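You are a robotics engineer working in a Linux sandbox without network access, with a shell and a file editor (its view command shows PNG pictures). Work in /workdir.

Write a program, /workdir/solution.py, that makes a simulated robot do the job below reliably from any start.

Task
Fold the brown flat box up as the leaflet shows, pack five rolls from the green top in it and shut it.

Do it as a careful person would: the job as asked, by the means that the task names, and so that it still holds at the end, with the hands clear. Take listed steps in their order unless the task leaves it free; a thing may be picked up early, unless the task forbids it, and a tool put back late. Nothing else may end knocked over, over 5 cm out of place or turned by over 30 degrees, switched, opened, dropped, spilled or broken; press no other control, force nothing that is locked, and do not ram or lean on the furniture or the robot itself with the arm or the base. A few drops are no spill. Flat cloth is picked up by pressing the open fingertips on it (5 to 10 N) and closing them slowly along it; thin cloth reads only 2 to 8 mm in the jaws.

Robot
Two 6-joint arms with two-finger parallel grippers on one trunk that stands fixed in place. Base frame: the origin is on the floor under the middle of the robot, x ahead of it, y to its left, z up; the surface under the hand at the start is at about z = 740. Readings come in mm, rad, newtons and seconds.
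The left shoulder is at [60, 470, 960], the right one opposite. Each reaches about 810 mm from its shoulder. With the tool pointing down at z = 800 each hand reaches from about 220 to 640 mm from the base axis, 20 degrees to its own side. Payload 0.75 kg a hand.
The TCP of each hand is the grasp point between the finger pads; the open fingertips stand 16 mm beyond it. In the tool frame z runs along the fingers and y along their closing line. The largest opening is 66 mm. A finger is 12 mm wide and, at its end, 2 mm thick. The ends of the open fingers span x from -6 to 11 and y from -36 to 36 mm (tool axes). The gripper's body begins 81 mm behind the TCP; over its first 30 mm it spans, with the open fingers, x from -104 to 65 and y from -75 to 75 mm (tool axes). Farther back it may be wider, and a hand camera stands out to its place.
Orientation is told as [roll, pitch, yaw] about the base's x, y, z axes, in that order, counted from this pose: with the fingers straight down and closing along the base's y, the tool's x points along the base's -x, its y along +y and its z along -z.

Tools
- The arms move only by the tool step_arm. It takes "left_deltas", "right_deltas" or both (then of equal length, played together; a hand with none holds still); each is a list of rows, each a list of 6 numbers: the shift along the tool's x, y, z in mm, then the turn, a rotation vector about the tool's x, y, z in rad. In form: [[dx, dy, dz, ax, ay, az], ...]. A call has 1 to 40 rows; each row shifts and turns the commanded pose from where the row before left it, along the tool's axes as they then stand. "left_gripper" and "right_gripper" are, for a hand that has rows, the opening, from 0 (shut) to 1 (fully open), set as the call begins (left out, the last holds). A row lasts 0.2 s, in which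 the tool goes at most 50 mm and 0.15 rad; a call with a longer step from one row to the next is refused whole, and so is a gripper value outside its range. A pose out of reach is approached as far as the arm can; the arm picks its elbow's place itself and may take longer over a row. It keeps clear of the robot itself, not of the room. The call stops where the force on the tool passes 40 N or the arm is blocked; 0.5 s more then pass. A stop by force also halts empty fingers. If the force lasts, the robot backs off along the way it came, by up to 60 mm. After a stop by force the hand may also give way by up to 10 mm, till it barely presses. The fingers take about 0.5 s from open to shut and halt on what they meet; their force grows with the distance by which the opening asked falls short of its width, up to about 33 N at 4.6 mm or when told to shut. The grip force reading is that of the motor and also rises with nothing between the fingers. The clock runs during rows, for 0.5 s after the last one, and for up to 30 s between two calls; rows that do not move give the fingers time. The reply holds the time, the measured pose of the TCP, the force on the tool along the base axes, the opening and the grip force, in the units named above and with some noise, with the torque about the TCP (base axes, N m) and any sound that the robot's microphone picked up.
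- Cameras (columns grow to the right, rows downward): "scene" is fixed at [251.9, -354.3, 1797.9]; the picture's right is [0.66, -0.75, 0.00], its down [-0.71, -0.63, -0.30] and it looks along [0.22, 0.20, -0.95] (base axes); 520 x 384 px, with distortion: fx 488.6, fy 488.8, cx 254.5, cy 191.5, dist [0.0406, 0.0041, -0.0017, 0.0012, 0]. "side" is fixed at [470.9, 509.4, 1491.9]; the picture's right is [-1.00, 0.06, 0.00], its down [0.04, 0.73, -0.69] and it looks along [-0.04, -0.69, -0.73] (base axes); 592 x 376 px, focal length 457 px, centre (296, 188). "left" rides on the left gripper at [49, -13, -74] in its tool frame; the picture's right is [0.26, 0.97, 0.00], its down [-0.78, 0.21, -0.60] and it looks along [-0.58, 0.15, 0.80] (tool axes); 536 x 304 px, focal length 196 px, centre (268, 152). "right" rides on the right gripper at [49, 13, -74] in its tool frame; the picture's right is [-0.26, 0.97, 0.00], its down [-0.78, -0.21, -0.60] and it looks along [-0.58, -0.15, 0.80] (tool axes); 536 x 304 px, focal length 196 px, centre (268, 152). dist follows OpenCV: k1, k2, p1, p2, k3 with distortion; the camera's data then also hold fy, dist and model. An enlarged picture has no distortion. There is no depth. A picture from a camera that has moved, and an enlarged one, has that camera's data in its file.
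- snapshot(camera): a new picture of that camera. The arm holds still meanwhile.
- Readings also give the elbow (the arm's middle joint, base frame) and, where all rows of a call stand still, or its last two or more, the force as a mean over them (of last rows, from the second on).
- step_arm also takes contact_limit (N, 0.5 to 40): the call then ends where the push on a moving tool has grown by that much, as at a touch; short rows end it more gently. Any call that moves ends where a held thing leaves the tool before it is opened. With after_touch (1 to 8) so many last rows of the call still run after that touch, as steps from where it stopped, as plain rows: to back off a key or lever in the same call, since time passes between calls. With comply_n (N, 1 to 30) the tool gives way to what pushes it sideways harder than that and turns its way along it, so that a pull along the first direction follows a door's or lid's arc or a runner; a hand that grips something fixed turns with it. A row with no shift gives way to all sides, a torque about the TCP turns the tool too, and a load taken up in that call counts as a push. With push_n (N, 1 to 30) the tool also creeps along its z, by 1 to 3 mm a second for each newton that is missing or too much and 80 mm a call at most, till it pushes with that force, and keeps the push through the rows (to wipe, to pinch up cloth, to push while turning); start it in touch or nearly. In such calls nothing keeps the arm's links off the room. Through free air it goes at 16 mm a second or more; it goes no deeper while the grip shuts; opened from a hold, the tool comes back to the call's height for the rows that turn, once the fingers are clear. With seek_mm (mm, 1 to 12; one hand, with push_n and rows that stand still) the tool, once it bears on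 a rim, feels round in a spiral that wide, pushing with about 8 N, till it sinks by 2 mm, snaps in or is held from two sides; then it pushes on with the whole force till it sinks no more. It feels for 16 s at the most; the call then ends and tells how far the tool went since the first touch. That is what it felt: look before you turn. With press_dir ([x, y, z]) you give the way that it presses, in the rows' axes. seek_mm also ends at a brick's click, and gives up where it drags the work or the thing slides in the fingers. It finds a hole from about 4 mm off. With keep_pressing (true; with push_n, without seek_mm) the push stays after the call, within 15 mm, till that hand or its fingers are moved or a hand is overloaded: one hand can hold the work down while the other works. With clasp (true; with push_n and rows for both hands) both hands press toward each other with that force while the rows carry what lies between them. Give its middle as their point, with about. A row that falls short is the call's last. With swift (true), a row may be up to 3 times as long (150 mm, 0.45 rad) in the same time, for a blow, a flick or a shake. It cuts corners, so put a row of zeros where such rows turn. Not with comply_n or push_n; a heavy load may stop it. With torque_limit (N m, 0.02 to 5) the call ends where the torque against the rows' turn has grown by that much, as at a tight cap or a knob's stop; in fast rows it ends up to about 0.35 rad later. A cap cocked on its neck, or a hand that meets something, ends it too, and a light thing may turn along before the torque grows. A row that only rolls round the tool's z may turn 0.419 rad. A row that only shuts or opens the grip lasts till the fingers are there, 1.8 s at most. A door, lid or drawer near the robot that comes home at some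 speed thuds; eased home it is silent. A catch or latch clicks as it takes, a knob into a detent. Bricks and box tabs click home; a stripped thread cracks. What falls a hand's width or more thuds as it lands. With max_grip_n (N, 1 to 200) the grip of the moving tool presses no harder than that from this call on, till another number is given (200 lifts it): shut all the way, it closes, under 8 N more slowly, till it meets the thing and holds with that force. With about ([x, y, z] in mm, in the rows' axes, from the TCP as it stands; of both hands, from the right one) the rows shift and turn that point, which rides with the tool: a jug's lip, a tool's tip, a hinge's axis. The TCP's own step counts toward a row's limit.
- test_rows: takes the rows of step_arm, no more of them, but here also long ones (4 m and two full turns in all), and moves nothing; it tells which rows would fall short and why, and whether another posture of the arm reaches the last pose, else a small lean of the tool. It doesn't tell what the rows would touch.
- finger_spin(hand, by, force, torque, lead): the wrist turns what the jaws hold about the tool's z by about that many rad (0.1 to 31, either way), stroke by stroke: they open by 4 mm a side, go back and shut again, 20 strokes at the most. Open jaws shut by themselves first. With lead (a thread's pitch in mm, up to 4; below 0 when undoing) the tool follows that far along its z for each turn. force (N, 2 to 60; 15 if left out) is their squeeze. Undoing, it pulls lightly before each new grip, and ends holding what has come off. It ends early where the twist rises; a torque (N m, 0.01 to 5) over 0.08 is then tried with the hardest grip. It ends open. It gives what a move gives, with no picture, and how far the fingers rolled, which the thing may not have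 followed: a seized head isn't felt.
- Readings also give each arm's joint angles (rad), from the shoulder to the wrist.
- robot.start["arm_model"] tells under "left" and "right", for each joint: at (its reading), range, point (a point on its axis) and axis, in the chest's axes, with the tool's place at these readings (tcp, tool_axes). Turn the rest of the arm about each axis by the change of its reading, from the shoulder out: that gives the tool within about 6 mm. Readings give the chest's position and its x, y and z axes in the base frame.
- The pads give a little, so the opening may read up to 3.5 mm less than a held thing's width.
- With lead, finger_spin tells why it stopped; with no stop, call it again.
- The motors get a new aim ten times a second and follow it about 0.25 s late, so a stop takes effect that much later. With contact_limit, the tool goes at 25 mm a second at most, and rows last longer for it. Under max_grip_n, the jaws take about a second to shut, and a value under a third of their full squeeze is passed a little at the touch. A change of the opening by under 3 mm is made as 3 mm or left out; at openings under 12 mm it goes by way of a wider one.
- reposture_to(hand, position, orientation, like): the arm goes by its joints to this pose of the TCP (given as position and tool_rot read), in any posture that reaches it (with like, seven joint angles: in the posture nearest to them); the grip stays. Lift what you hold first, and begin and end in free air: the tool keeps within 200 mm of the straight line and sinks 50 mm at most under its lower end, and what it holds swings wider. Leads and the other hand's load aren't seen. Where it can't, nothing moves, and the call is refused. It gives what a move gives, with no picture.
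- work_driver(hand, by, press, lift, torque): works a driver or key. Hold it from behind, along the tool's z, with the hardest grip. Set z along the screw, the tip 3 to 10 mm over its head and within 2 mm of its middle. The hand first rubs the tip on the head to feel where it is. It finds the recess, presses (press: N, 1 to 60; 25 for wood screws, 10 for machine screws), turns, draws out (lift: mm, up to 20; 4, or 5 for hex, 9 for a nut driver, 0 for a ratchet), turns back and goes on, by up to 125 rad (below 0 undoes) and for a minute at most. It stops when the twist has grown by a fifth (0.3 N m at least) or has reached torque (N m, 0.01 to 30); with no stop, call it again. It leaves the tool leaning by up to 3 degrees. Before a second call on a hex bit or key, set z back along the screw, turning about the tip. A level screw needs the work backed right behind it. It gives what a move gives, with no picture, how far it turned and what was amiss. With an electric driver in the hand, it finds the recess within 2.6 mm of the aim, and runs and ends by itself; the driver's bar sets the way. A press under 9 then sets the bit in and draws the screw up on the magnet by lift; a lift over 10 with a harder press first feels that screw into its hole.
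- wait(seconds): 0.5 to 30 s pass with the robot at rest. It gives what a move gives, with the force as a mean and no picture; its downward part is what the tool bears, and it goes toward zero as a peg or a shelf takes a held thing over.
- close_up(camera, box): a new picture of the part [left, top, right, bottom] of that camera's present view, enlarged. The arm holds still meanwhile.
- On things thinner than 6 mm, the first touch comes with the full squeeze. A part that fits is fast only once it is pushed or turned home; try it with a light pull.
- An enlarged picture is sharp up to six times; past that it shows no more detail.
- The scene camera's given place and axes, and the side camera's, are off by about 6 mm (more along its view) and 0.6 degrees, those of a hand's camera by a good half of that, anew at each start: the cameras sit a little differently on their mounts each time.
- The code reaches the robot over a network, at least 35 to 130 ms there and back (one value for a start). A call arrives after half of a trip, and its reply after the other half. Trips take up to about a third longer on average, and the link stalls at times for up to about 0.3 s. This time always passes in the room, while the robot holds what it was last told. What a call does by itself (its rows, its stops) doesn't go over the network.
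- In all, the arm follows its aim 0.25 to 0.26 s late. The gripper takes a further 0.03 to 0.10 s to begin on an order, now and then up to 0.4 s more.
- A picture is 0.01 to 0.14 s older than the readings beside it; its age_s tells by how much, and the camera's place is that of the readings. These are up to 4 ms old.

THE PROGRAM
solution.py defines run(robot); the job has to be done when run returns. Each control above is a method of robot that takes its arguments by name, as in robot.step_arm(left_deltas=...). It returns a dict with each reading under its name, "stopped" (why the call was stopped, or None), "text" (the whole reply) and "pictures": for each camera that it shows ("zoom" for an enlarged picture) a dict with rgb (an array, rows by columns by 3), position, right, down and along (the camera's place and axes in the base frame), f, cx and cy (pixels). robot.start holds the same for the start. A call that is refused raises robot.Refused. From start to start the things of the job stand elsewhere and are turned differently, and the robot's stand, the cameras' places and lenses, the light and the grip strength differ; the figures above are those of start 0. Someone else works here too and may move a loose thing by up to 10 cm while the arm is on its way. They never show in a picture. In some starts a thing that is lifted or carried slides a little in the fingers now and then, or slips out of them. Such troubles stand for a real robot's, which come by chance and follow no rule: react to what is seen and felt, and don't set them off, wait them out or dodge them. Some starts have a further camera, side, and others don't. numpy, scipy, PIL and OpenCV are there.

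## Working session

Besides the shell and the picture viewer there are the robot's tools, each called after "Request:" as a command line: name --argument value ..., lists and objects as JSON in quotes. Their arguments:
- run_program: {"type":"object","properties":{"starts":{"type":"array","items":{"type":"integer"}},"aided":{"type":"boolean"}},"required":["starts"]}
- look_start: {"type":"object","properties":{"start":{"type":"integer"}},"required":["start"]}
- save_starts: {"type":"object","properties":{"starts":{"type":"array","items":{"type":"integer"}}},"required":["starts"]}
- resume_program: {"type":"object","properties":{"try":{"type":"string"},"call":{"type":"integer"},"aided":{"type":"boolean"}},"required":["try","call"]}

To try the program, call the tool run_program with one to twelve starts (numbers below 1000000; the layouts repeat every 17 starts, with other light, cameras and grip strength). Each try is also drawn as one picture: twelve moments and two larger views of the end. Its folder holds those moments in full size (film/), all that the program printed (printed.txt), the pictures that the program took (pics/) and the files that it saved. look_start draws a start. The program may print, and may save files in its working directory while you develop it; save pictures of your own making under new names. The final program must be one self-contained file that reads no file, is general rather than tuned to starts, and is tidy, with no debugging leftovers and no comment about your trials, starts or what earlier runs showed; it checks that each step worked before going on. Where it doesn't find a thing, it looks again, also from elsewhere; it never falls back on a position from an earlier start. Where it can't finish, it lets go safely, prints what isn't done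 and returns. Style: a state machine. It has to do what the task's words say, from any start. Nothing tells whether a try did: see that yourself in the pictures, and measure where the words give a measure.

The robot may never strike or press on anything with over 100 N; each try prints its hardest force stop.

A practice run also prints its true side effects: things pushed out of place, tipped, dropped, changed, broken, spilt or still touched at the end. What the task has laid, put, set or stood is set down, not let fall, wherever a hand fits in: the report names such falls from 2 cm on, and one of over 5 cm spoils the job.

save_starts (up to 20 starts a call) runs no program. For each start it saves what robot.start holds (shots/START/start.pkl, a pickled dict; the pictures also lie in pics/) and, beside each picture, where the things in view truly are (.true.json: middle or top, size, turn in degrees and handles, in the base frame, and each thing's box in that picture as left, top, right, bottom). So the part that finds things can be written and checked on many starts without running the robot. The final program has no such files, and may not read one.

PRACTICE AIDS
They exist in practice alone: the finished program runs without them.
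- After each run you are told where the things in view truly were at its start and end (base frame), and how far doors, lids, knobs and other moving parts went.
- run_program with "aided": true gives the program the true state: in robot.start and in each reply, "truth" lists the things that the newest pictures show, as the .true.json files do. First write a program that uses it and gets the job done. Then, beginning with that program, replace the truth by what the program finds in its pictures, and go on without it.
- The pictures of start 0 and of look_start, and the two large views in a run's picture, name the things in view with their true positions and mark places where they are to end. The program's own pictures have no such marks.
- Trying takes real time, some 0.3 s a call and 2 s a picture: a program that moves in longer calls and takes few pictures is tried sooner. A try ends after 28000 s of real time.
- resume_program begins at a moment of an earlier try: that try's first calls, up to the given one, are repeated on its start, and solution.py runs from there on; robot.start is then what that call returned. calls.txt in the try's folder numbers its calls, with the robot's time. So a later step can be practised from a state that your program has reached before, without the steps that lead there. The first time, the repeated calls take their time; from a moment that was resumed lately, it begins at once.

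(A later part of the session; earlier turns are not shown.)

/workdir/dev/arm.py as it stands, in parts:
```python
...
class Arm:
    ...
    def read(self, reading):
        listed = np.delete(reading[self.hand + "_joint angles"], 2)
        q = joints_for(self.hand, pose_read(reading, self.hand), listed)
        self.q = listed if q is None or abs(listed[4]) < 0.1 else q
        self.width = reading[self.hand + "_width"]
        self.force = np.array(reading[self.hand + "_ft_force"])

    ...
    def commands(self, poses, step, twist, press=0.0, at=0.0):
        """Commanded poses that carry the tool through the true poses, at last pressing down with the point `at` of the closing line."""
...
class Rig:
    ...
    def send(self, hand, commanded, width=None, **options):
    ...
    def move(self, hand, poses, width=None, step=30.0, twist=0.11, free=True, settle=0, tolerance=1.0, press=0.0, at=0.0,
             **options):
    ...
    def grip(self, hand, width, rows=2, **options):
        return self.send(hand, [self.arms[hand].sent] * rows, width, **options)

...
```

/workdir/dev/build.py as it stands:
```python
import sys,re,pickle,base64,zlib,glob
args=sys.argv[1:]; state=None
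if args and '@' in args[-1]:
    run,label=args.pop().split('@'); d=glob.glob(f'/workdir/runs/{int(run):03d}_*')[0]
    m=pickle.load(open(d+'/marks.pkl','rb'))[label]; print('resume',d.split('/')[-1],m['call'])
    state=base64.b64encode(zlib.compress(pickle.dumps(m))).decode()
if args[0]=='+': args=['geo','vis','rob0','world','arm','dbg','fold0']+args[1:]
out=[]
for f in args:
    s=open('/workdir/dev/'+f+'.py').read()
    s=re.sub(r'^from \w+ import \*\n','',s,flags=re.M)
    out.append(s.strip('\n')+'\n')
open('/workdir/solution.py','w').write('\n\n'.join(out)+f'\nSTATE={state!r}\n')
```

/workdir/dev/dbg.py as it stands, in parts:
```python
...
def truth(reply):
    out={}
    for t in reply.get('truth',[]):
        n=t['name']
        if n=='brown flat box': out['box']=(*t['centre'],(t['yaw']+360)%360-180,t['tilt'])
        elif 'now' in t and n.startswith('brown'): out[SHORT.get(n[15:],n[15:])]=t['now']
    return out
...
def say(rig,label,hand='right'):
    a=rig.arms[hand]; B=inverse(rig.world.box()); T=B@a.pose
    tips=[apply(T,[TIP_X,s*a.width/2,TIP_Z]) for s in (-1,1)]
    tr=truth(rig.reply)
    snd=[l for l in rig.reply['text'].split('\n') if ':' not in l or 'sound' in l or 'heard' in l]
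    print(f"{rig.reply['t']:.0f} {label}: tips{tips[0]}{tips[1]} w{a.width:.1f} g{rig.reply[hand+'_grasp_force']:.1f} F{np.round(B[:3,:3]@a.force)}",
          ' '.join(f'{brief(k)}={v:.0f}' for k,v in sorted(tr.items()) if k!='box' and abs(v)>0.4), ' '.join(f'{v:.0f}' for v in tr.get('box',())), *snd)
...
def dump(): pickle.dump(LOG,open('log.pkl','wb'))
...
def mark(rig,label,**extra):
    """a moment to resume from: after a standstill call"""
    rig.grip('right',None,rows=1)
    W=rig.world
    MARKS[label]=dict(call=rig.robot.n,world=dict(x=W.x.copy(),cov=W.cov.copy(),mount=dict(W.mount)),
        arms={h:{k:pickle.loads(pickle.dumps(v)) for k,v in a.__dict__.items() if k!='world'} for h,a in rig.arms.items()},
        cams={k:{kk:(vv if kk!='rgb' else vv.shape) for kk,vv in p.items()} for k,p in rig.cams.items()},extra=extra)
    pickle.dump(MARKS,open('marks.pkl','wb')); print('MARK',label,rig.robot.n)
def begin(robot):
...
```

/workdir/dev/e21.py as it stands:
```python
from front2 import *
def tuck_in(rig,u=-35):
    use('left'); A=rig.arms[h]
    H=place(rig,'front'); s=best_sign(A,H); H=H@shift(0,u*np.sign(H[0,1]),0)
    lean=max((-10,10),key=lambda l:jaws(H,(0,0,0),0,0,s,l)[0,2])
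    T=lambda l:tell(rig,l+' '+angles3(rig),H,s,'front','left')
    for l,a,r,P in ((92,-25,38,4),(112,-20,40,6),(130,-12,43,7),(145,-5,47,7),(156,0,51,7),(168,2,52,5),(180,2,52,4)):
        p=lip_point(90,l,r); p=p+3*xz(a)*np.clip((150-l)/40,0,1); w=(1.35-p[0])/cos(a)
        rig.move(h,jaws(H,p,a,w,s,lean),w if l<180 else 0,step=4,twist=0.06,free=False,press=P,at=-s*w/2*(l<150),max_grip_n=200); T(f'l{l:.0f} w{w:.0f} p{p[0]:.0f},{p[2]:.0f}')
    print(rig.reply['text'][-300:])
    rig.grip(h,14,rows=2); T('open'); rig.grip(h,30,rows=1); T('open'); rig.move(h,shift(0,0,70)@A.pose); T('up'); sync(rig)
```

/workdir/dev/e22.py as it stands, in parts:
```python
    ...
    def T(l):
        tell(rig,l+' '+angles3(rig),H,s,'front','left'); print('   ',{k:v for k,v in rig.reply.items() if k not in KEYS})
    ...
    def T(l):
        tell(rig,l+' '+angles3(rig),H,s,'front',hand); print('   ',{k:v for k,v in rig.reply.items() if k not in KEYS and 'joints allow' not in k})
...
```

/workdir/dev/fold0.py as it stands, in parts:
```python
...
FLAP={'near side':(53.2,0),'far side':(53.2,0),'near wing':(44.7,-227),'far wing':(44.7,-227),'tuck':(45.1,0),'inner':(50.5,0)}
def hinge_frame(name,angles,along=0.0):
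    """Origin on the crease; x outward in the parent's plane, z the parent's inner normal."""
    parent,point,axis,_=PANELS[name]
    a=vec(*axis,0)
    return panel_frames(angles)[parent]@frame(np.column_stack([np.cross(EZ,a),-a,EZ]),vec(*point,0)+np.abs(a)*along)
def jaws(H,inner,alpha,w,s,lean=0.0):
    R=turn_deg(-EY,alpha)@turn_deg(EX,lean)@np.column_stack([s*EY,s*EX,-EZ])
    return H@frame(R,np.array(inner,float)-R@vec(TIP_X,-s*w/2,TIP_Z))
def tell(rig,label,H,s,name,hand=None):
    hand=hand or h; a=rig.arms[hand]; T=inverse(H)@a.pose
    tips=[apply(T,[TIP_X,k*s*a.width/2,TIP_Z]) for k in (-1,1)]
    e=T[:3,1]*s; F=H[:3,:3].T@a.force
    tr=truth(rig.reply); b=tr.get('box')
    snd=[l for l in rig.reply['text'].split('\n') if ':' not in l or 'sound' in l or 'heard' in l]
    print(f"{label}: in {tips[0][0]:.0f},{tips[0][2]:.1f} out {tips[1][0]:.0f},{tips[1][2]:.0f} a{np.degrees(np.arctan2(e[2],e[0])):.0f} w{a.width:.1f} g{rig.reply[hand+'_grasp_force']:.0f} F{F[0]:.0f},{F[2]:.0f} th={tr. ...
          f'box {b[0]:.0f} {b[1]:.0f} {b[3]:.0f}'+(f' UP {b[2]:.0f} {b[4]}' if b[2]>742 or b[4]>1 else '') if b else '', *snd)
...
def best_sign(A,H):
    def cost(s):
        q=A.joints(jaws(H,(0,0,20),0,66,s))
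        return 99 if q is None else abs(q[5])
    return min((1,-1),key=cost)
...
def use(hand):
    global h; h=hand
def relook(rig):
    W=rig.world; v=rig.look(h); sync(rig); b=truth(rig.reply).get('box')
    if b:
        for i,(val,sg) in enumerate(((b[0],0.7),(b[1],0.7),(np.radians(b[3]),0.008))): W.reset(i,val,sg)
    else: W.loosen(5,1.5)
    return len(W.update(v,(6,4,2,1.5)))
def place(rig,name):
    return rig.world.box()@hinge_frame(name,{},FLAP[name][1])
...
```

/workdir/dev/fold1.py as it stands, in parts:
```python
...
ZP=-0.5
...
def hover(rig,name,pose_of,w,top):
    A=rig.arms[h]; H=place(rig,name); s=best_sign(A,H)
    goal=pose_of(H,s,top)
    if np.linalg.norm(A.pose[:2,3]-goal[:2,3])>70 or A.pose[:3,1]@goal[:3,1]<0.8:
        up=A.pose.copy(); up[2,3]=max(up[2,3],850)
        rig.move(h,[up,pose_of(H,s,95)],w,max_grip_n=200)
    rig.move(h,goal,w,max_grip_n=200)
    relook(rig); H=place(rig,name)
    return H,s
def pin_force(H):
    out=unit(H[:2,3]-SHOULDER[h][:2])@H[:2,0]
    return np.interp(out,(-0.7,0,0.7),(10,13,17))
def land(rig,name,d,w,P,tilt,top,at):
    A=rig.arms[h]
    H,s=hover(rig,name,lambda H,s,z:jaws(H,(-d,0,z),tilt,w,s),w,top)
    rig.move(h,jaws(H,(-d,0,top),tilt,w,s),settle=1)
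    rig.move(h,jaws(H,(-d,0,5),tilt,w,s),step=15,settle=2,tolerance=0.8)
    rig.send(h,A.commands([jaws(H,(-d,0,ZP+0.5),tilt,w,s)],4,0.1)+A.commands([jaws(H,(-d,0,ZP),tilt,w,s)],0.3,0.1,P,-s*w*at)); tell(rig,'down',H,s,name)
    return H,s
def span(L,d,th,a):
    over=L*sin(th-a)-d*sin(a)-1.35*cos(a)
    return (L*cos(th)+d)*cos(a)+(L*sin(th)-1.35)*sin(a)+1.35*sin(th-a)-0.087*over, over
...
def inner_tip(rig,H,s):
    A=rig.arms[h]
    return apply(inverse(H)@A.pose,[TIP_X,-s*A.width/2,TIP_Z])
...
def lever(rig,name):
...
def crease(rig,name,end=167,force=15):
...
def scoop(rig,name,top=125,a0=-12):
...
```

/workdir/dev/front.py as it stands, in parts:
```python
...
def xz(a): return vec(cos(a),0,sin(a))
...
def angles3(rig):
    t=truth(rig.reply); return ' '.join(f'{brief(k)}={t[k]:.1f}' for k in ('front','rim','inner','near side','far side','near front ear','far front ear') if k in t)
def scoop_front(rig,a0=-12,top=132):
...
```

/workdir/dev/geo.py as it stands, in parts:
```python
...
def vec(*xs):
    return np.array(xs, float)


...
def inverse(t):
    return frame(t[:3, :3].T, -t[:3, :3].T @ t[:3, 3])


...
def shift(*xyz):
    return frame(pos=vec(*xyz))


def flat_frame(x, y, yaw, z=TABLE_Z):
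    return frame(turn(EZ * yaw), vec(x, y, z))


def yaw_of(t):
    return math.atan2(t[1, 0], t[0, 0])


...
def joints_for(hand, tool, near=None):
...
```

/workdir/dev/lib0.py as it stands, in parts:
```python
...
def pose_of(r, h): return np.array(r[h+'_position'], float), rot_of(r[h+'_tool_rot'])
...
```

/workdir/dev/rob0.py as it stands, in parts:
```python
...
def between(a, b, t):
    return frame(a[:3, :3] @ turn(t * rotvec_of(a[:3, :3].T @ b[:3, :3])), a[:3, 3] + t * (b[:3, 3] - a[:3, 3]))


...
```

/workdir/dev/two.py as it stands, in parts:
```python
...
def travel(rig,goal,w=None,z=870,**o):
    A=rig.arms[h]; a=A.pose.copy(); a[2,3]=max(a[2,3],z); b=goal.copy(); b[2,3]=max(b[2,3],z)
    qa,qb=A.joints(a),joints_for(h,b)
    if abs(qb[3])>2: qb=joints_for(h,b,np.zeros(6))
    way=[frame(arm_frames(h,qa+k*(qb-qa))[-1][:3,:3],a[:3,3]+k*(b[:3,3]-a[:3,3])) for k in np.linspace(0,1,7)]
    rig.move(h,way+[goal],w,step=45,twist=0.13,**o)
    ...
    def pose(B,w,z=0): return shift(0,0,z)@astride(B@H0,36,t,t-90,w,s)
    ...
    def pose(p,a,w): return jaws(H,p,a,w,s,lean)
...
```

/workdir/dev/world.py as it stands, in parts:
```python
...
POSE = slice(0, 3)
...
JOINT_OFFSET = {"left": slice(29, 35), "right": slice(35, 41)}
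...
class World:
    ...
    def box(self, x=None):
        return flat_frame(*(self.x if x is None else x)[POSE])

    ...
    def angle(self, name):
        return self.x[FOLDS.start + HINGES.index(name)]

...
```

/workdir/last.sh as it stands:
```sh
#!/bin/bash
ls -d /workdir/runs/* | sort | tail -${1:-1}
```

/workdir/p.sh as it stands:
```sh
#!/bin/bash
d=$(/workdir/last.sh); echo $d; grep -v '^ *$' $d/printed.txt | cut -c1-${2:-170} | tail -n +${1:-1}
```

Request:
resume_program --try "044_start2" --call 434 --aided true

```text
start 2: the program crashed; ended at 619 s after 2 calls; force stops 0; side effects: none; picture: runs/045_start2/film.png
truly, at the start (base frame, mm): brown flat box middle [435.0, -249.0, 741.0], turned 179.0 degrees; roll middle [347.0, 76.0, 750.0], turned -33.0 degrees; brown flat box inside top [435.0, -250.0, 743.0], turned 179.0 degrees; roll middle [310.0, -24.0, 750.0], turned -65.0 degrees; roll middle [440.0, -20.0, 750.0], turned 10.0 degrees; roll middle [447.0, 82.0, 750.0], turned 29.0 degrees; roll middle [556.0, 22.0, 750.0], turned 82.0 degrees; brown flat box right side middle [302.0, -246.0, 741.0], turned to 0.0 degrees (shut 90.0, open 0.0); brown flat box front wall middle [437.0, -140.0, 741.0], turned to -0.0 degrees (shut 90.0, open 0.0); brown flat box back wall middle [433.0, -357.0, 741.0], turned to -0.0 degrees (shut 90.0, open 0.0); brown flat box right front ear middle [304.0, -139.0, 741.0], turned to -0.0 degrees (shut 90.0, open 0.0); brown flat box wall top middle [438.0, -111.0, 741.0], turned to -0.0 degrees (shut 90.0, open 0.0); brown flat box right back ear middle [300.0, -354.0, 741.0], turned to 0.0 degrees (shut 90.0, open 0.0); brown flat box inner wall middle [438.0, -81.0, 741.0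], turned to -0.0 degrees (shut 90.0, open 0.0); brown flat box left side middle [568.0, -251.0, 741.0], turned to 0.0 degrees (shut 90.0, open 0.0); brown flat box left front ear middle [570.0, -144.0, 741.0], turned to -0.0 degrees (shut 90.0, open 0.0)
truly, at the end (base frame, mm): brown flat box middle [388.0, -113.0, 742.0], turned 180.0 degrees; roll middle [301.0, 292.0, 750.0], turned -16.0 degrees; brown flat box inside top [388.0, -115.0, 743.0], turned 180.0 degrees; roll middle [395.0, 292.0, 750.0], turned 46.0 degrees; roll middle [310.0, 202.0, 750.0], turned -48.0 degrees; roll middle [442.0, 201.0, 750.0], turned 27.0 degrees; roll middle [556.0, 22.0, 750.0], turned 82.0 degrees; brown flat box left back ear middle [468.0, -202.0, 769.0], turned to 67.8 degrees (shut 90.0, open 0.0); brown flat box back wall middle [388.0, -221.0, 742.0], turned to -0.0 degrees (shut 90.0, open 0.0); brown flat box right back ear middle [308.0, -203.0, 769.0], turned to 66.0 degrees (shut 90.0, open 0.0); brown flat box left side middle [495.0, -113.0, 768.0], turned to 88.9 degrees (shut 90.0, open 0.0); brown flat box lid middle [387.0, -324.0, 741.0], turned to 0.0 degrees (shut 90.0, open 0.0); brown flat box right side middle [281.0, -112.0, 768.0], turned to 88.9 degrees (shut 90.0, open 0.0); brown flat box wall top middle [388.0, -34.0, 795.0], turned to 81.1 degrees (shut 90.0, open 0.0); brown flat box left lid wing middle [510.0, -328.0, 742.0], turned to 0.3 degrees (shut 90.0, open 0.0); brown flat box inner wall middle [388.0, -38.0, 770.0], turned to 98.1 degrees (shut 90.0, open 0.0)
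truly, parts that move: brown flat box right side turns from 90 (shut) to 0 (open) degrees: 0 at the start, 0 to 88.9 on the way, 88.9 at the end; brown flat box front wall turns from 90 (shut) to 0 (open) degrees: -0 at the start, -0 to 90.5 on the way, 89.5 at the end; brown flat box back wall turns from 90 (shut) to 0 (open) degrees: -0 at the start, -0 to 2.3 on the way, -0 at the end; brown flat box right front ear turns from 90 (shut) to 0 (open) degrees: -0 at the start, -0 to -0 on the way, -0 at the end; brown flat box wall top turns from 90 (shut) to 0 (open) degrees: -0 at the start, -0 to 81.5 on the way, 81.1 at the end; brown flat box right back ear turns from 90 (shut) to 0 (open) degrees: 0 at the start, 0 to 66.1 on the way, 66 at the end; brown flat box inner wall turns from 90 (shut) to 0 (open) degrees: -0 at the start, -0 to 108.9 on the way, 98.1 at the end; brown flat box left side turns from 90 (shut) to 0 (open) degrees: 0 at the start, 0 to 88.9 on the way, 88.9 at the end
                                                                                                                                                                                                                                                                                                                                                                                                                                                                                                                                                                                                                                                                                                                                                                                                                                                                                                                                                                                                                           
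Traceback (most recent call last):
  File "solution.py", line 1304, in run
    wing(rig,'near wing',170)
    ~~~~^^^^^^^^^^^^^^^^^^^^^
  File "solution.py", line 1296, in wing
    lever(rig,name)
    ~~~~~^^^^^^^^^^
  File "solution.py", line 878, in lever
    H,s=land(rig,name,d,w,14,-2.4 if th<6 else -1.5,top,0.25 if th<6 else 0.45)
        ~~~~^^^^^^^^^^^^^^^^^^^^^^^^^^^^^^^^^^^^^^^^^^^^^^^^^^^^^^^^^^^^^^^^^^^
  File "solution.py", line 848, in land
    H,s=hover(rig,name,lambda H,s,z:jaws(H,(-d,0,z),tilt,w,s),w,top)
        ~~~~~^^^^^^^^^^^^^^^^^^^^^^^^^^^^^^^^^^^^^^^^^^^^^^^^^^^^^^^
  File "solution.py", line 839, in hover
    rig.move(h,[up,pose_of(H,s,95)],w,max_grip_n=200)
    ~~~~~~~~^^^^^^^^^^^^^^^^^^^^^^^^^^^^^^^^^^^^^^^^^
  File "solution.py", line 655, in move
    self.send(hand, arm.commands(poses, step, twist, press, at), width, **options)
    ~~~~~~~~~^^^^^^^^^^^^^^^^^^^^^^^^^^^^^^^^^^^^^^^^^^^^^^^^^^^^^^^^^^^^^^^^^^^^^
  File "solution.py", line 741, in send_logged
    r=_send(self,hand,commanded,width,**o); a=self.arms[hand]
  File "solution.py", line 642, in send
    raise RuntimeError(short[0])
RuntimeError: right hand out of reach, approached as far as the arm can: row 12 (row 12: joint 6 at its end (1 is at the shoulder); short by 5.0 mm and 0.052 rad)
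```

```bash
/workdir/p.sh 1 120 | grep -v '^ *{}\|resync\|miss'
```

```text
/workdir/runs/045_start2
LEVER near wing 0 12
Traceback (most recent call last):
  File "solution.py", line 1304, in run
    wing(rig,'near wing',170)
    ~~~~^^^^^^^^^^^^^^^^^^^^^
  File "solution.py", line 1296, in wing
    lever(rig,name)
    ~~~~~^^^^^^^^^^
  File "solution.py", line 878, in lever
    H,s=land(rig,name,d,w,14,-2.4 if th<6 else -1.5,top,0.25 if th<6 else 0.45)
        ~~~~^^^^^^^^^^^^^^^^^^^^^^^^^^^^^^^^^^^^^^^^^^^^^^^^^^^^^^^^^^^^^^^^^^^
  File "solution.py", line 848, in land
    H,s=hover(rig,name,lambda H,s,z:jaws(H,(-d,0,z),tilt,w,s),w,top)
        ~~~~~^^^^^^^^^^^^^^^^^^^^^^^^^^^^^^^^^^^^^^^^^^^^^^^^^^^^^^^
  File "solution.py", line 839, in hover
    rig.move(h,[up,pose_of(H,s,95)],w,max_grip_n=200)
    ~~~~~~~~^^^^^^^^^^^^^^^^^^^^^^^^^^^^^^^^^^^^^^^^^
  File "solution.py", line 655, in move
    self.send(hand, arm.commands(poses, step, twist, press, at), width, **options)
    ~~~~~~~~~^^^^^^^^^^^^^^^^^^^^^^^^^^^^^^^^^^^^^^^^^^^^^^^^^^^^^^^^^^^^^^^^^^^^^
  File "solution.py", line 741, in send_logged
    r=_send(self,hand,commanded,width,**o); a=self.arms[hand]
  File "solution.py", line 642, in send
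    raise RuntimeError(short[0])
RuntimeError: right hand out of reach, approached as far as the arm can: row 12 (row 12: joint 6 at its end (1 is at the
```

```bash
cd /workdir/dev; python3 - <<'EOF'
s=open('fold1.py').read()
s=s.replace("""        up=A.pose.copy(); up[2,3]=max(up[2,3],850)
        rig.move(h,[up,pose_of(H,s,95)],w,max_grip_n=200)""","""        travel(rig,pose_of(H,s,95),w,max_grip_n=200)""")
open('fold1.py','w').write(s)
s=open('two.py').read()
s=s.replace("""    if abs(qb[3])>2: qb=joints_for(h,b,np.zeros(6))""","""    if abs(qb[3])>2: qb=joints_for(h,b,np.zeros(6))
    qa=qa+rig.world.x[JOINT_OFFSET[h]]""")
open('two.py','w').write(s)
EOF
python3 build.py + fold1 ear front two front2 e21 e22 e23 "44@clicked"
```

```text
resume 044_start2 434
```

Request:
resume_program --try "044_start2" --call 434 --aided true

```text
start 2: the program crashed; ended at 666 s after 31 calls; force stops 0; side effects: none; picture: runs/046_start2/film.png
truly, at the start (base frame, mm): brown flat box middle [435.0, -249.0, 741.0], turned 179.0 degrees; roll middle [347.0, 76.0, 750.0], turned -33.0 degrees; brown flat box inside top [435.0, -250.0, 743.0], turned 179.0 degrees; roll middle [310.0, -24.0, 750.0], turned -65.0 degrees; roll middle [440.0, -20.0, 750.0], turned 10.0 degrees; roll middle [447.0, 82.0, 750.0], turned 29.0 degrees; roll middle [556.0, 22.0, 750.0], turned 82.0 degrees; brown flat box right side middle [302.0, -246.0, 741.0], turned to 0.0 degrees (shut 90.0, open 0.0); brown flat box front wall middle [437.0, -140.0, 741.0], turned to -0.0 degrees (shut 90.0, open 0.0); brown flat box back wall middle [433.0, -357.0, 741.0], turned to -0.0 degrees (shut 90.0, open 0.0); brown flat box right front ear middle [304.0, -139.0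, 741.0], turned to -0.0 degrees (shut 90.0, open 0.0); brown flat box wall top middle [438.0, -111.0, 741.0], turned to -0.0 degrees (shut 90.0, open 0.0); brown flat box right back ear middle [300.0, -354.0, 741.0], turned to 0.0 degrees (shut 90.0, open 0.0); brown flat box inner wall middle [438.0, -81.0, 741.0], turned to -0.0 degrees (shut 90.0, open 0.0); brown flat box left side middle [568.0, -251.0, 741.0], turned to 0.0 degrees (shut 90.0, open 0.0); brown flat box left front ear middle [570.0, -144.0, 741.0], turned to -0.0 degrees (shut 90.0, open 0.0)
truly, at the end (base frame, mm): brown flat box middle [389.0, -114.0, 742.0], turned -180.0 degrees; roll middle [301.0, 292.0, 750.0], turned -16.0 degrees; brown flat box inside top [389.0, -115.0, 743.0], turned -180.0 degrees; roll middle [395.0, 292.0, 750.0], turned 46.0 degrees; roll middle [310.0, 202.0, 750.0], turned -48.0 degrees; roll middle [442.0, 201.0, 750.0], turned 27.0 degrees; roll middle [556.0, 22.0, 750.0], turned 82.0 degrees; brown flat box right lid wing middle [269.0, -329.0, 749.0], turned to 22.0 degrees (shut 90.0, open 0.0); brown flat box lid middle [390.0, -325.0, 741.0], turned to 0.0 degrees (shut 90.0, open 0.0); brown flat box right back ear middle [309.0, -204.0, 769.0], turned to 66.0 degrees (shut 90.0, open 0.0); brown flat box lid flap middle [390.0, -424.0, 742.0], turned to 0.4 degrees (shut 90.0, open 0.0); brown flat box back wall middle [389.0, -222.0, 742.0], turned to -0.1 degrees (shut 90.0, open 0.0); brown flat box right side middle [282.0, -114.0, 768.0], turned to 88.8 degrees (shut 90.0, open 0.0); brown flat box left back ear middle [469.0, -203.0, 769.0], turned to 67.8 degrees (shut 90.0, open 0.0); brown flat box left lid wing middle [512.0, -328.0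, 742.0], turned to 0.3 degrees (shut 90.0, open 0.0); brown flat box wall top middle [389.0, -35.0, 795.0], turned to 81.1 degrees (shut 90.0, open 0.0)
truly, parts that move: brown flat box right side turns from 90 (shut) to 0 (open) degrees: 0 at the start, 0 to 88.9 on the way, 88.8 at the end; brown flat box front wall turns from 90 (shut) to 0 (open) degrees: -0 at the start, -0 to 89.5 on the way, 89.5 at the end; brown flat box back wall turns from 90 (shut) to 0 (open) degrees: -0 at the start, -0.1 to -0 on the way, -0.1 at the end; brown flat box right front ear turns from 90 (shut) to 0 (open) degrees: -0 at the start, -0 to -0 on the way, -0 at the end; brown flat box wall top turns from 90 (shut) to 0 (open) degrees: -0 at the start, -0 to 81.1 on the way, 81.1 at the end; brown flat box right back ear turns from 90 (shut) to 0 (open) degrees: 0 at the start, 0 to 66 on the way, 66 at the end; brown flat box inner wall turns from 90 (shut) to 0 (open) degrees: -0 at the start, -0 to 98.1 on the way, 98.1 at the end; brown flat box left side turns from 90 (shut) to 0 (open) degrees: 0 at the start, 0 to 88.9 on the way, 88.9 at the end
                                                                                                                                                                                                                                                                                                                                                                                                                                                                                                                                                                                                                                                                                                                                                                                                                                                                                                                                                                                                                                                                                                                                                                                                                                                                                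  
Traceback (most recent call last):
  File "solution.py", line 1304, in run
    wing(rig,'near wing',170)
    ~~~~^^^^^^^^^^^^^^^^^^^^^
  File "solution.py", line 1297, in wing
    scoop(rig,name)
    ~~~~~^^^^^^^^^^
  File "solution.py", line 939, in scoop
    rig.move(h,[shift(0,0,g)@out@edge_pose(H,L,th,a0,g,w,s),out@edge_pose(H,L,th,a0,g,w,s)],step=12,settle=1); tell(rig,'astride',H,s,name)
    ~~~~~~~~^^^^^^^^^^^^^^^^^^^^^^^^^^^^^^^^^^^^^^^^^^^^^^^^^^^^^^^^^^^^^^^^^^^^^^^^^^^^^^^^^^^^^^^^^^^^^^^^^
  File "solution.py", line 655, in move
    self.send(hand, arm.commands(poses, step, twist, press, at), width, **options)
    ~~~~~~~~~^^^^^^^^^^^^^^^^^^^^^^^^^^^^^^^^^^^^^^^^^^^^^^^^^^^^^^^^^^^^^^^^^^^^^
  File "solution.py", line 741, in send_logged
    r=_send(self,hand,commanded,width,**o); a=self.arms[hand]
  File "solution.py", line 642, in send
    raise RuntimeError(short[0])
RuntimeError: right hand out of reach, approached as far as the arm can: row 2 (row 2: the arm would meet the robot's body; short by 4.0 mm and 0.0 rad)
```

```bash
/workdir/p.sh 1 120 | grep -v '^ *{}\|resync\|miss\|~~'
```

```text
/workdir/runs/046_start2
LEVER near wing 0 12
down: in -12,0.0 out 50,-3 a-3 w61.6 g0 F6,28 th=0.3 box 388 -113 0
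grip: in -11,0.2 out 45,-2 a-3 w55.5 g5 F2,27 th=0.3 box 388 -112 0
half: in -7,0.3 out 32,11 a16 w39.9 g0 F3,10 th=2.7 box 385 -114 -1
back: in -7,0.3 out 31,6 a9 w38.8 g0 F-3,19 th=2.7 box 385 -114 -1
up: in -8,51.8 out 58,57 a5 w65.7 g0 F2,-8 th=2.7 box 387 -114 0
LEVER near wing 3 12
down: in -14,0.4 out 48,-3 a-3 w61.9 g0 F5,13 th=2.7 box 387 -114 0
grip: in -13,0.2 out 45,-2 a-3 w58.1 g8 F3,15 th=2.9 box 386 -114 0
half: in -13,0.1 out 41,15 a16 w56.2 g8 F13,18 th=26.7 box 386 -114 0
rolled: in -13,0.1 out 31,29 a33 w52.4 g6 F14,18 th=49.0 box 386 -114 0
back: in -10,0.6 out 39,19 a20 w52.1 g6 F-4,6 th=31.1 box 386 -114 0
up: in -14,57.8 out 52,62 a4 w66.1 g0 F3,-9 th=22.0 box 389 -114 0
SCOOP near wing 22 14 40
Traceback (most recent call last):
  File "solution.py", line 1304, in run
    wing(rig,'near wing',170)
  File "solution.py", line 1297, in wing
    scoop(rig,name)
  File "solution.py", line 939, in scoop
    rig.move(h,[shift(0,0,g)@out@edge_pose(H,L,th,a0,g,w,s),out@edge_pose(H,L,th,a0,g,w,s)],step=12,settle=1); tell(rig,
  File "solution.py", line 655, in move
    self.send(hand, arm.commands(poses, step, twist, press, at), width, **options)
  File "solution.py", line 741, in send_logged
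    r=_send(self,hand,commanded,width,**o); a=self.arms[hand]
  File "solution.py", line 642, in send
    raise RuntimeError(short[0])
RuntimeError: right hand out of reach, approached as far as the arm can: row 2 (row 2: the arm would meet the robot's bo
```

```bash
cd /workdir/dev; cat > e23.py <<'EOF'
from e22 import *
def front_pose(B,s,w,z,a=0,u=-40,ln=22):
    H=B@hinge_frame('front',{}); H=H@shift(0,u*np.sign(hinge_frame('front',{})[0,1]),0)
    lean=max((-ln,ln),key=lambda l:jaws(H,(0,0,0),0,0,s,l)[0,2])
    return jaws(H,vec(-3.5,0,z)-w/2*xz(a),a,w,s,lean)
def hold_front(rig,goal=None):
    use('left'); A=rig.arms[h]; W=rig.world; s=best_sign(A,place(rig,'front')); B=W.box()
    travel(rig,front_pose(B,s,40,75),40,z=830,max_grip_n=200); relook(rig); B=W.box()
    rig.move(h,front_pose(B,s,40,15),step=15,settle=1); rig.grip(h,0)
    if goal is not None:
        rig.move(h,[front_pose(between(B,goal,k),s,9,16) for k in (0.3,0.6,1)],step=15,settle=1,free=False); W.x[POSE]=*goal[:2,3],yaw_of(goal)
    say(rig,'front held','left')
def let_front(rig):
    use('left'); A=rig.arms[h]; W=rig.world; s=best_sign(A,place(rig,'front')); B=W.box()
    rig.grip(h,36); rig.move(h,front_pose(B,s,36,90))
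def wing(rig,name,end):
    W=rig.world; use('right')
    for k in range(6):
        if W.angle(name)>=16: break
        lever(rig,name)
    scoop(rig,name)
    mark(rig,name+' scooped')
    if end: crease(rig,name,end=end,force=18)
def run(robot):
  try:
    rig=begin(robot); W=rig.world
    hold_front(rig,flat_frame(408,-100,0))
    wing(rig,'near wing',170)
    mark(rig,'near wing')
    wing(rig,'far wing',170)
    mark(rig,'wings')
  finally:
    dump(); print(' '*2600)
EOF
python3 build.py + fold1 ear front two front2 e21 e22 e23 "44@clicked"
```

```text
resume 044_start2 434
```

Request:
resume_program --try "044_start2" --call 434 --aided true

```text
start 2: the program crashed; ended at 802 s after 126 calls; force stops 0; side effects: band box front is still touched; band box inner is still touched; band box lid is still touched; picture: runs/047_start2/film.png
truly, at the start (base frame, mm): brown flat box middle [435.0, -249.0, 741.0], turned 179.0 degrees; roll middle [347.0, 76.0, 750.0], turned -33.0 degrees; brown flat box inside top [435.0, -250.0, 743.0], turned 179.0 degrees; roll middle [310.0, -24.0, 750.0], turned -65.0 degrees; roll middle [440.0, -20.0, 750.0], turned 10.0 degrees; roll middle [447.0, 82.0, 750.0], turned 29.0 degrees; roll middle [556.0, 22.0, 750.0], turned 82.0 degrees; brown flat box right side middle [302.0, -246.0, 741.0], turned to 0.0 degrees (shut 90.0, open 0.0); brown flat box front wall middle [437.0, -140.0, 741.0], turned to -0.0 degrees (shut 90.0, open 0.0); brown flat box back wall middle [433.0, -357.0, 741.0], turned to -0.0 degrees (shut 90.0, open 0.0); brown flat box right front ear middle [304.0, -139.0, 741.0], turned to -0.0 degrees (shut 90.0, open 0.0); brown flat box wall top middle [438.0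, -111.0, 741.0], turned to -0.0 degrees (shut 90.0, open 0.0); brown flat box right back ear middle [300.0, -354.0, 741.0], turned to 0.0 degrees (shut 90.0, open 0.0); brown flat box inner wall middle [438.0, -81.0, 741.0], turned to -0.0 degrees (shut 90.0, open 0.0); brown flat box left side middle [568.0, -251.0, 741.0], turned to 0.0 degrees (shut 90.0, open 0.0); brown flat box left front ear middle [570.0, -144.0, 741.0], turned to -0.0 degrees (shut 90.0, open 0.0)
truly, at the end (base frame, mm): brown flat box middle [409.0, -100.0, 742.0], turned -179.0 degrees; roll middle [301.0, 292.0, 750.0], turned -16.0 degrees; brown flat box inside top [409.0, -101.0, 743.0], turned -179.0 degrees; roll middle [395.0, 292.0, 750.0], turned 46.0 degrees; roll middle [310.0, 202.0, 750.0], turned -48.0 degrees; roll middle [442.0, 201.0, 750.0], turned 27.0 degrees; roll middle [556.0, 22.0, 750.0], turned 82.0 degrees; brown flat box left lid wing middle [535.0, -312.0, 742.0], turned to 0.1 degrees (shut 90.0, open 0.0); brown flat box inner wall middle [407.0, -24.0, 769.0], turned to 98.8 degrees (shut 90.0, open 0.0); brown flat box front wall middle [407.0, -18.0, 768.0], turned to 89.6 degrees (shut 90.0, open 0.0); brown flat box wall top middle [407.0, -21.0, 795.0], turned to 81.7 degrees (shut 90.0, open 0.0); brown flat box right side middle [302.0, -101.0, 768.0], turned to 88.8 degrees (shut 90.0, open 0.0); brown flat box lid middle [412.0, -311.0, 741.0], turned to 0.0 degrees (shut 90.0, open 0.0); brown flat box lid flap middle [414.0, -409.0, 742.0], turned to 0.5 degrees (shut 90.0, open 0.0); brown flat box left back ear middle [490.0, -188.0, 769.0], turned to 67.6 degrees (shut 90.0, open 0.0); brown flat box back wall middle [410.0, -208.0, 742.0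], turned to -0.1 degrees (shut 90.0, open 0.0)
truly, parts that move: brown flat box right side turns from 90 (shut) to 0 (open) degrees: 0 at the start, 0 to 88.9 on the way, 88.8 at the end; brown flat box front wall turns from 90 (shut) to 0 (open) degrees: -0 at the start, -0 to 89.8 on the way, 89.6 at the end; brown flat box back wall turns from 90 (shut) to 0 (open) degrees: -0 at the start, -0.1 to 0.2 on the way, -0.1 at the end; brown flat box right front ear turns from 90 (shut) to 0 (open) degrees: -0 at the start, -0 to -0 on the way, -0 at the end; brown flat box wall top turns from 90 (shut) to 0 (open) degrees: -0 at the start, -0 to 81.7 on the way, 81.7 at the end; brown flat box right back ear turns from 90 (shut) to 0 (open) degrees: 0 at the start, 0 to 66 on the way, 65.8 at the end; brown flat box inner wall turns from 90 (shut) to 0 (open) degrees: -0 at the start, -0 to 98.9 on the way, 98.8 at the end; brown flat box left side turns from 90 (shut) to 0 (open) degrees: 0 at the start, 0 to 88.9 on the way, 88.8 at the end
                                                                                                                                                                                                                                                                                                                                                                                                                                                                                                                                                                                                                                                                                                                                                                                                                                                                                                                                                                                                                                                                                                                                                                                                                             
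Traceback (most recent call last):
  File "solution.py", line 1320, in run
    wing(rig,'far wing',170)
    ~~~~^^^^^^^^^^^^^^^^^^^^
  File "solution.py", line 1310, in wing
    lever(rig,name)
    ~~~~~^^^^^^^^^^
  File "solution.py", line 886, in lever
    leave(rig,H,s,name,d,a,L+12)
    ~~~~~^^^^^^^^^^^^^^^^^^^^^^^
  File "solution.py", line 867, in leave
    rig.move(h,jaws(H,(-d,0,ZP),back,w,s),twist=0.09,step=9,press=6,at=-s*w/2); tell(rig,'back',H,s,name)
    ~~~~~~~~^^^^^^^^^^^^^^^^^^^^^^^^^^^^^^^^^^^^^^^^^^^^^^^^^^^^^^^^^^^^^^^^^^
  File "solution.py", line 655, in move
    self.send(hand, arm.commands(poses, step, twist, press, at), width, **options)
    ~~~~~~~~~^^^^^^^^^^^^^^^^^^^^^^^^^^^^^^^^^^^^^^^^^^^^^^^^^^^^^^^^^^^^^^^^^^^^^
  File "solution.py", line 741, in send_logged
    r=_send(self,hand,commanded,width,**o); a=self.arms[hand]
  File "solution.py", line 642, in send
    raise RuntimeError(short[0])
RuntimeError: right hand out of reach, approached as far as the arm can: row 1 (row 1: the arm can't take that pose from this posture; short by 7.0 mm and 0.035 rad)
```

```bash
/workdir/p.sh 1 120 | grep -v '^ *{}\|resync\|miss\|~~'
```

```text
/workdir/runs/047_start2
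621 front held: tips[-41.3  74.3  17.5][-41.4  82.7  17.5] w8.4 g32.6 F[-2.  9.  2.] FBE=68 FS=89 front=90 inner=99 NBE=
LEVER near wing 0 12
down: in -12,-0.2 out 50,-2 a-2 w61.9 g0 F1,28 th=0.3 box 407 -100 0
grip: in -11,-0.1 out 44,-3 a-3 w55.5 g8 F-1,26 th=0.3 box 407 -100 0
half: in -8,0.3 out 32,11 a15 w41.4 g1 F5,11 th=0.1 box 406 -101 -1
back: in -8,0.0 out 32,6 a9 w40.3 g0 F-4,18 th=0.1 box 406 -101 -1
up: in -9,51.6 out 57,57 a5 w66.1 g0 F3,-8 th=0.3 box 408 -99 0
LEVER near wing 0 12
down: in -13,0.1 out 49,-3 a-3 w61.9 g0 F3,16 th=0.3 box 408 -99 0
grip: in -12,0.2 out 45,-2 a-3 w57.0 g7 F-0,17 th=0.3 box 408 -100 0
half: in -9,0.3 out 31,11 a15 w40.7 g0 F5,8 th=0.1 box 407 -100 -1
back: in -9,0.1 out 30,6 a8 w39.1 g0 F-3,13 th=0.1 box 407 -100 -1
up: in -12,53.8 out 54,59 a4 w66.1 g0 F2,-8 th=0.3 box 410 -99 0
LEVER near wing 0 12
down: in -11,0.2 out 51,-2 a-2 w61.9 g0 F-3,21 th=0.3 box 410 -99 0
grip: in -10,0.2 out 45,-2 a-3 w55.1 g9 F-3,17 th=0.5 box 409 -99 0
half: in -10,0.1 out 42,15 a16 w53.6 g4 F12,18 th=23.1 box 409 -99 0
rolled: in -8,-0.1 out 24,21 a33 w38.8 g0 F10,15 th=5.6 box 409 -99 0
back: in -8,-0.0 out 28,13 a20 w38.4 g0 F-3,13 th=5.6 box 409 -99 0
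up: in -10,53.1 out 56,58 a4 w66.1 g0 F3,-8 th=5.7 box 411 -98 1
LEVER near wing 6 12
down: in -12,0.1 out 49,-3 a-3 w61.2 g0 F-5,19 th=5.7 box 411 -98 1
grip: in -10,0.0 out 46,-3 a-3 w56.6 g5 F-1,17 th=5.6 box 410 -99 0
half: in -10,0.1 out 42,15 a16 w54.7 g5 F11,16 th=29.3 box 410 -99 0
rolled: in -10,-0.0 out 33,28 a33 w51.7 g5 F16,19 th=51.9 box 410 -99 0
back: in -8,0.5 out 41,19 a20 w51.7 g6 F-4,7 th=34.3 box 410 -99 0
up: in -13,57.4 out 53,62 a4 w65.7 g0 F3,-8 th=22.7 box 411 -98 1
SCOOP near wing 23 15 40
astride: in 4,8.6 out 43,0 a-12 w39.9 g0 F8,5 th=22.7 box 411 -98 1
t23 w26: in 13,6.8 out 36,2 a-12 w23.9 g4 F-1,2 th=22.3 box 411 -98 1
t41 w14: in 16,17.1 out 28,15 a-12 w12.2 g8 F2,-1 th=41.4 box 411 -98 1
t60 w8: in 12,24.8 out 18,24 a-12 w6.1 g8 F4,-1 th=58.5 box 412 -97 1
t78 w3: in 5,29.6 out 7,29 a-12 w1.9 g32 F6,-4 th=76.9 box 412 -98 1
top: in -18,21.4 out -17,23 a34 w1.9 g33 F12,7 th=124.3 box 412 -98 1
back: in 4,29.3 out 5,29 a-12 w1.9 g33 F-8,-2 th=77.3 box 411 -98 1
up: in -12,72.3 out 27,64 a-12 w39.9 g0 F2,-8 th=63.3 box 411 -98 1
MARK near wing scooped 508
CREASE near wing 63 0
astride: in -4,28.7 out 27,22 a-12 w31.9 g0 F-4,-2 th=63.3 box 411 -98 1
grip: in 5,28.5 out 7,28 a-12 w1.9 g33 F11,2 th=77.7 box 410 -99 1
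top: in -25,16.5 out -23,18 a47 w1.9 g33 F14,8 th=137.5 box 412 -98 2
open: in -34,3.9 out -25,13 a45 w12.5 g2 F-12,-1 th=146.5 box 412 -98 2
open: in -43,0.3 out -25,11 a31 w21.3 g0 F-6,4 th=149.3 box 412 -98 2
flat151: in -48,0.4 out -27,7 a18 w21.7 g0 F-10,1 th=162.1 box 412 -98 2
flat160: in -49,0.2 out -29,4 a10 w20.9 g0 F-9,4 th=169.6 box 412 -98 2
flat170: in -51,1.8 out -29,3 a4 w21.7 g1 F-8,12 th=172.0 box 412 -98 2
up: in -20,56.3 out 2,58 a5 w21.7 g0 F-10,-5 th=94.1 box 411 -98 2
MARK near wing 521
LEVER far wing 1 12
down: in -13,-1.4 out 48,-4 a-2 w61.6 g0 F12,22 th=0.3 box 410 -99 1
grip: in -13,-1.8 out 47,-4 a-2 w59.7 g4 F4,22 th=0.3 box 410 -99 1
half: in -11,-0.3 out 28,10 a15 w40.7 g0 F4,17 th=0.1 box 410 -99 2
back: in -11,-0.6 out 28,5 a9 w40.3 g0 F-11,13 th=0.1 box 410 -99 2
up: in -12,53.5 out 54,58 a4 w66.1 g0 F-3,-6 th=0.2 box 409 -99 1
LEVER far wing 0 12
down: in -13,-1.2 out 47,-4 a-3 w60.8 g0 F5,23 th=0.2 box 409 -99 1
grip: in -12,-1.4 out 47,-4 a-2 w59.3 g5 F2,23 th=0.2 box 409 -99 1
half: in -10,-0.3 out 29,10 a15 w40.3 g0 F10,14 th=0.1 box 409 -99 1
back: in -11,-0.5 out 29,6 a9 w40.3 g0 F-9,12 th=0.1 box 409 -99 1
up: in -12,54.0 out 54,59 a4 w66.1 g0 F-3,-6 th=0.2 box 408 -100 0
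LEVER far wing 0 12
down: in -10,-1.5 out 52,-4 a-2 w62.3 g1 F-11,17 th=0.2 box 408 -100 0
grip: in -7,-1.6 out 46,-4 a-2 w54.0 g7 F-7,22 th=0.2 box 409 -100 1
half: in -7,-0.4 out 33,10 a15 w41.4 g0 F5,18 th=0.1 box 409 -100 1
rolled: in -5,1.4 out 29,24 a34 w40.7 g0 F-3,13 th=0.1 box 409 -100 1
Traceback (most recent call last):
  File "solution.py", line 1320, in run
    wing(rig,'far wing',170)
  File "solution.py", line 1310, in wing
    lever(rig,name)
  File "solution.py", line 886, in lever
    leave(rig,H,s,name,d,a,L+12)
  File "solution.py", line 867, in leave
    rig.move(h,jaws(H,(-d,0,ZP),back,w,s),twist=0.09,step=9,press=6,at=-s*w/2); tell(rig,'back',H,s,name)
  File "solution.py", line 655, in move
    self.send(hand, arm.commands(poses, step, twist, press, at), width, **options)
  File "solution.py", line 741, in send_logged
    r=_send(self,hand,commanded,width,**o); a=self.arms[hand]
  File "solution.py", line 642, in send
    raise RuntimeError(short[0])
RuntimeError: right hand out of reach, approached as far as the arm can: row 1 (row 1: the arm can't take that pose from
```

```bash
cd /workdir/dev; sed -i '/^def run(robot):/,$d' e23.py; cat > e24.py <<'EOF'
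from e23 import *
def trial(rig,name,pre,dur,N,amax=9):
    W=rig.world; A=rig.arms[h]; L=FLAP[name][0]
    d=min(61-span(L,0,0,0)[0],12); w=min(span(L,d,0,0)[0]+5,66)
    H,s=land(rig,name,d,w,14,-2.4,30,0.25)
    rig.grip(h,w-12,rows=1,max_grip_n=N)
    w0=A.width; d=-inner_tip(rig,H,s)[0]; P=pin_force(H)+2; g0=rig.reply[h+'_grasp_force']; b0=np.array(truth(rig.reply).get('box',(0,0)))[:2]
    cmds=A.commands([jaws(H,(-d-pre,0,ZP),-2.4,w0,s)],2,0.025,P,-s*w0/4) if pre else []
    rig.send(h,cmds+A.commands([jaws(H,(-d-pre-dur,0,ZP),amax,w0,s)],5,0.025,P,-s*w0/2))
    t=truth(rig.reply); F=H[:3,:3].T@A.force; T=inverse(H)@A.pose; e=T[:3,1]*s
    print(f'RES {name:10s} pre{pre} dur{dur} N{N}: th={t.get(name)} a{np.degrees(np.arctan2(e[2],e[0])):.0f} w{w0:.1f}>{A.width:.1f} g{g0:.0f}>{rig.reply[h+"_grasp_force"]:.0f} F{F[0]:.0f},{F[2]:.0f} in{inner_tip(rig,H,s)[::2]} moved',H[:2,0]@(np.array(t.get('box',(0,0)))[:2]-b0))
    d=-inner_tip(rig,H,s)[0]
    rig.send(h,A.commands([jaws(H,(-d,0,ZP),3,66,s)],25,0.14,2,-s*33)+A.commands([jaws(H,(-d,0,5),3,66,s)],5,0.1)+A.commands([jaws(H,(-d,0,40),3,66,s)],25,0.1),66,max_grip_n=200)
def run(robot):
  try:
    rig=begin(robot); W=rig.world
    FLAP['far side']=(53.2,-20); FLAP['near side']=(53.2,-20)
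    for pre,dur,N in ((0,0,7),(5,3,7),(5,3,12),(9,4,7),(9,4,12)):
        for name in ('near side','far side','far wing','near wing'):
            trial(rig,name,pre,dur,N)
  finally:
    dump(); print(' '*2600)
EOF
python3 build.py + fold1 ear front two front2 e21 e22 e23 e24 "19@station"
```

```text
resume 019_start2 18
```

Request:
resume_program --try "019_start2" --call 18 --aided true

```text
start 2: the program crashed; ended at 258 s after 137 calls; force stops 0; side effects: none; picture: runs/048_start2/film.png
truly, at the start (base frame, mm): brown flat box middle [435.0, -249.0, 741.0], turned 179.0 degrees; roll middle [347.0, 76.0, 750.0], turned -33.0 degrees; brown flat box inside top [435.0, -250.0, 743.0], turned 179.0 degrees; roll middle [310.0, -24.0, 750.0], turned -65.0 degrees; roll middle [440.0, -20.0, 750.0], turned 10.0 degrees; roll middle [447.0, 82.0, 750.0], turned 29.0 degrees; roll middle [556.0, 22.0, 750.0], turned 82.0 degrees; brown flat box right side middle [302.0, -246.0, 741.0], turned to 0.0 degrees (shut 90.0, open 0.0); brown flat box front wall middle [437.0, -140.0, 741.0], turned to -0.0 degrees (shut 90.0, open 0.0); brown flat box back wall middle [433.0, -357.0, 741.0], turned to -0.0 degrees (shut 90.0, open 0.0); brown flat box right front ear middle [304.0, -139.0, 741.0], turned to -0.0 degrees (shut 90.0, open 0.0); brown flat box wall top middle [438.0, -111.0, 741.0], turned to -0.0 degrees (shut 90.0, open 0.0); brown flat box right back ear middle [300.0, -354.0, 741.0], turned to 0.0 degrees (shut 90.0, open 0.0); brown flat box inner wall middle [438.0, -81.0, 741.0], turned to -0.0 degrees (shut 90.0, open 0.0); brown flat box left side middle [568.0, -251.0, 741.0], turned to 0.0 degrees (shut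 90.0, open 0.0); brown flat box left front ear middle [570.0, -144.0, 741.0], turned to -0.0 degrees (shut 90.0, open 0.0)
truly, at the end (base frame, mm): brown flat box middle [389.0, -305.0, 742.0], turned 176.0 degrees; roll middle [347.0, 76.0, 750.0], turned -33.0 degrees; brown flat box inside top [389.0, -306.0, 743.0], turned 176.0 degrees; roll middle [310.0, -24.0, 750.0], turned -65.0 degrees; roll middle [440.0, -20.0, 750.0], turned 10.0 degrees; roll middle [447.0, 82.0, 750.0], turned 29.0 degrees; roll middle [556.0, 22.0, 750.0], turned 82.0 degrees; brown flat box right lid wing middle [253.0, -511.0, 742.0], turned to 1.2 degrees (shut 90.0, open 0.0); brown flat box right back ear middle [249.0, -403.0, 742.0], turned to 0.2 degrees (shut 90.0, open 0.0); brown flat box lid middle [375.0, -515.0, 741.0], turned to 0.1 degrees (shut 90.0, open 0.0); brown flat box lid flap middle [369.0, -614.0, 742.0], turned to 0.2 degrees (shut 90.0, open 0.0); brown flat box back wall middle [382.0, -413.0, 742.0], turned to -0.1 degrees (shut 90.0, open 0.0); brown flat box right side middle [256.0, -296.0, 742.0], turned to 0.2 degrees (shut 90.0, open 0.0); brown flat box left lid wing middle [497.0, -527.0, 742.0], turned to 0.1 degrees (shut 90.0, open 0.0); brown flat box left back ear middle [515.0, -421.0, 742.0], turned to 0.2 degrees (shut 90.0, open 0.0); hinge pin middle [389.0, 522.0, 759.0], turned -90.0 degrees
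truly, parts that move: brown flat box right side turns from 90 (shut) to 0 (open) degrees: 0 at the start, 0 to 14.7 on the way, 0.2 at the end; brown flat box front wall turns from 90 (shut) to 0 (open) degrees: -0 at the start, -0 to 0.2 on the way, 0.1 at the end; brown flat box back wall turns from 90 (shut) to 0 (open) degrees: -0 at the start, -0.2 to 0.1 on the way, -0.1 at the end; brown flat box right front ear turns from 90 (shut) to 0 (open) degrees: -0 at the start, -0 to 0.2 on the way, 0.2 at the end; brown flat box wall top turns from 90 (shut) to 0 (open) degrees: -0 at the start, -0 to -0 on the way, -0 at the end; brown flat box right back ear turns from 90 (shut) to 0 (open) degrees: 0 at the start, 0 to 0.2 on the way, 0.2 at the end; brown flat box inner wall turns from 90 (shut) to 0 (open) degrees: -0 at the start, -0 to -0 on the way, -0 at the end; brown flat box left side turns from 90 (shut) to 0 (open) degrees: 0 at the start, 0 to 12.3 on the way, 0.2 at the end
                                                                                                                                                                                                                                                                                                                                                                                                                                                                                                                                                                                                                                                                                                                                                                                                                                                                                                                                                                                                                                                                                                                                                                                                                                                                                                                                            
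Traceback (most recent call last):
  File "solution.py", line 1334, in run
    trial(rig,name,pre,dur,N)
    ~~~~~^^^^^^^^^^^^^^^^^^^^
  File "solution.py", line 1319, in trial
    H,s=land(rig,name,d,w,14,-2.4,30,0.25)
        ~~~~^^^^^^^^^^^^^^^^^^^^^^^^^^^^^^
  File "solution.py", line 849, in land
    rig.move(h,jaws(H,(-d,0,5),tilt,w,s),step=15,settle=2,tolerance=0.8)
    ~~~~~~~~^^^^^^^^^^^^^^^^^^^^^^^^^^^^^^^^^^^^^^^^^^^^^^^^^^^^^^^^^^^^
  File "solution.py", line 655, in move
    self.send(hand, arm.commands(poses, step, twist, press, at), width, **options)
    ~~~~~~~~~^^^^^^^^^^^^^^^^^^^^^^^^^^^^^^^^^^^^^^^^^^^^^^^^^^^^^^^^^^^^^^^^^^^^^
  File "solution.py", line 741, in send_logged
    r=_send(self,hand,commanded,width,**o); a=self.arms[hand]
  File "solution.py", line 642, in send
    raise RuntimeError(short[0])
RuntimeError: right hand out of reach, approached as far as the arm can: row 2 (row 2: the arm would meet the robot's body; short by 6.0 mm and 0.0 rad)
```

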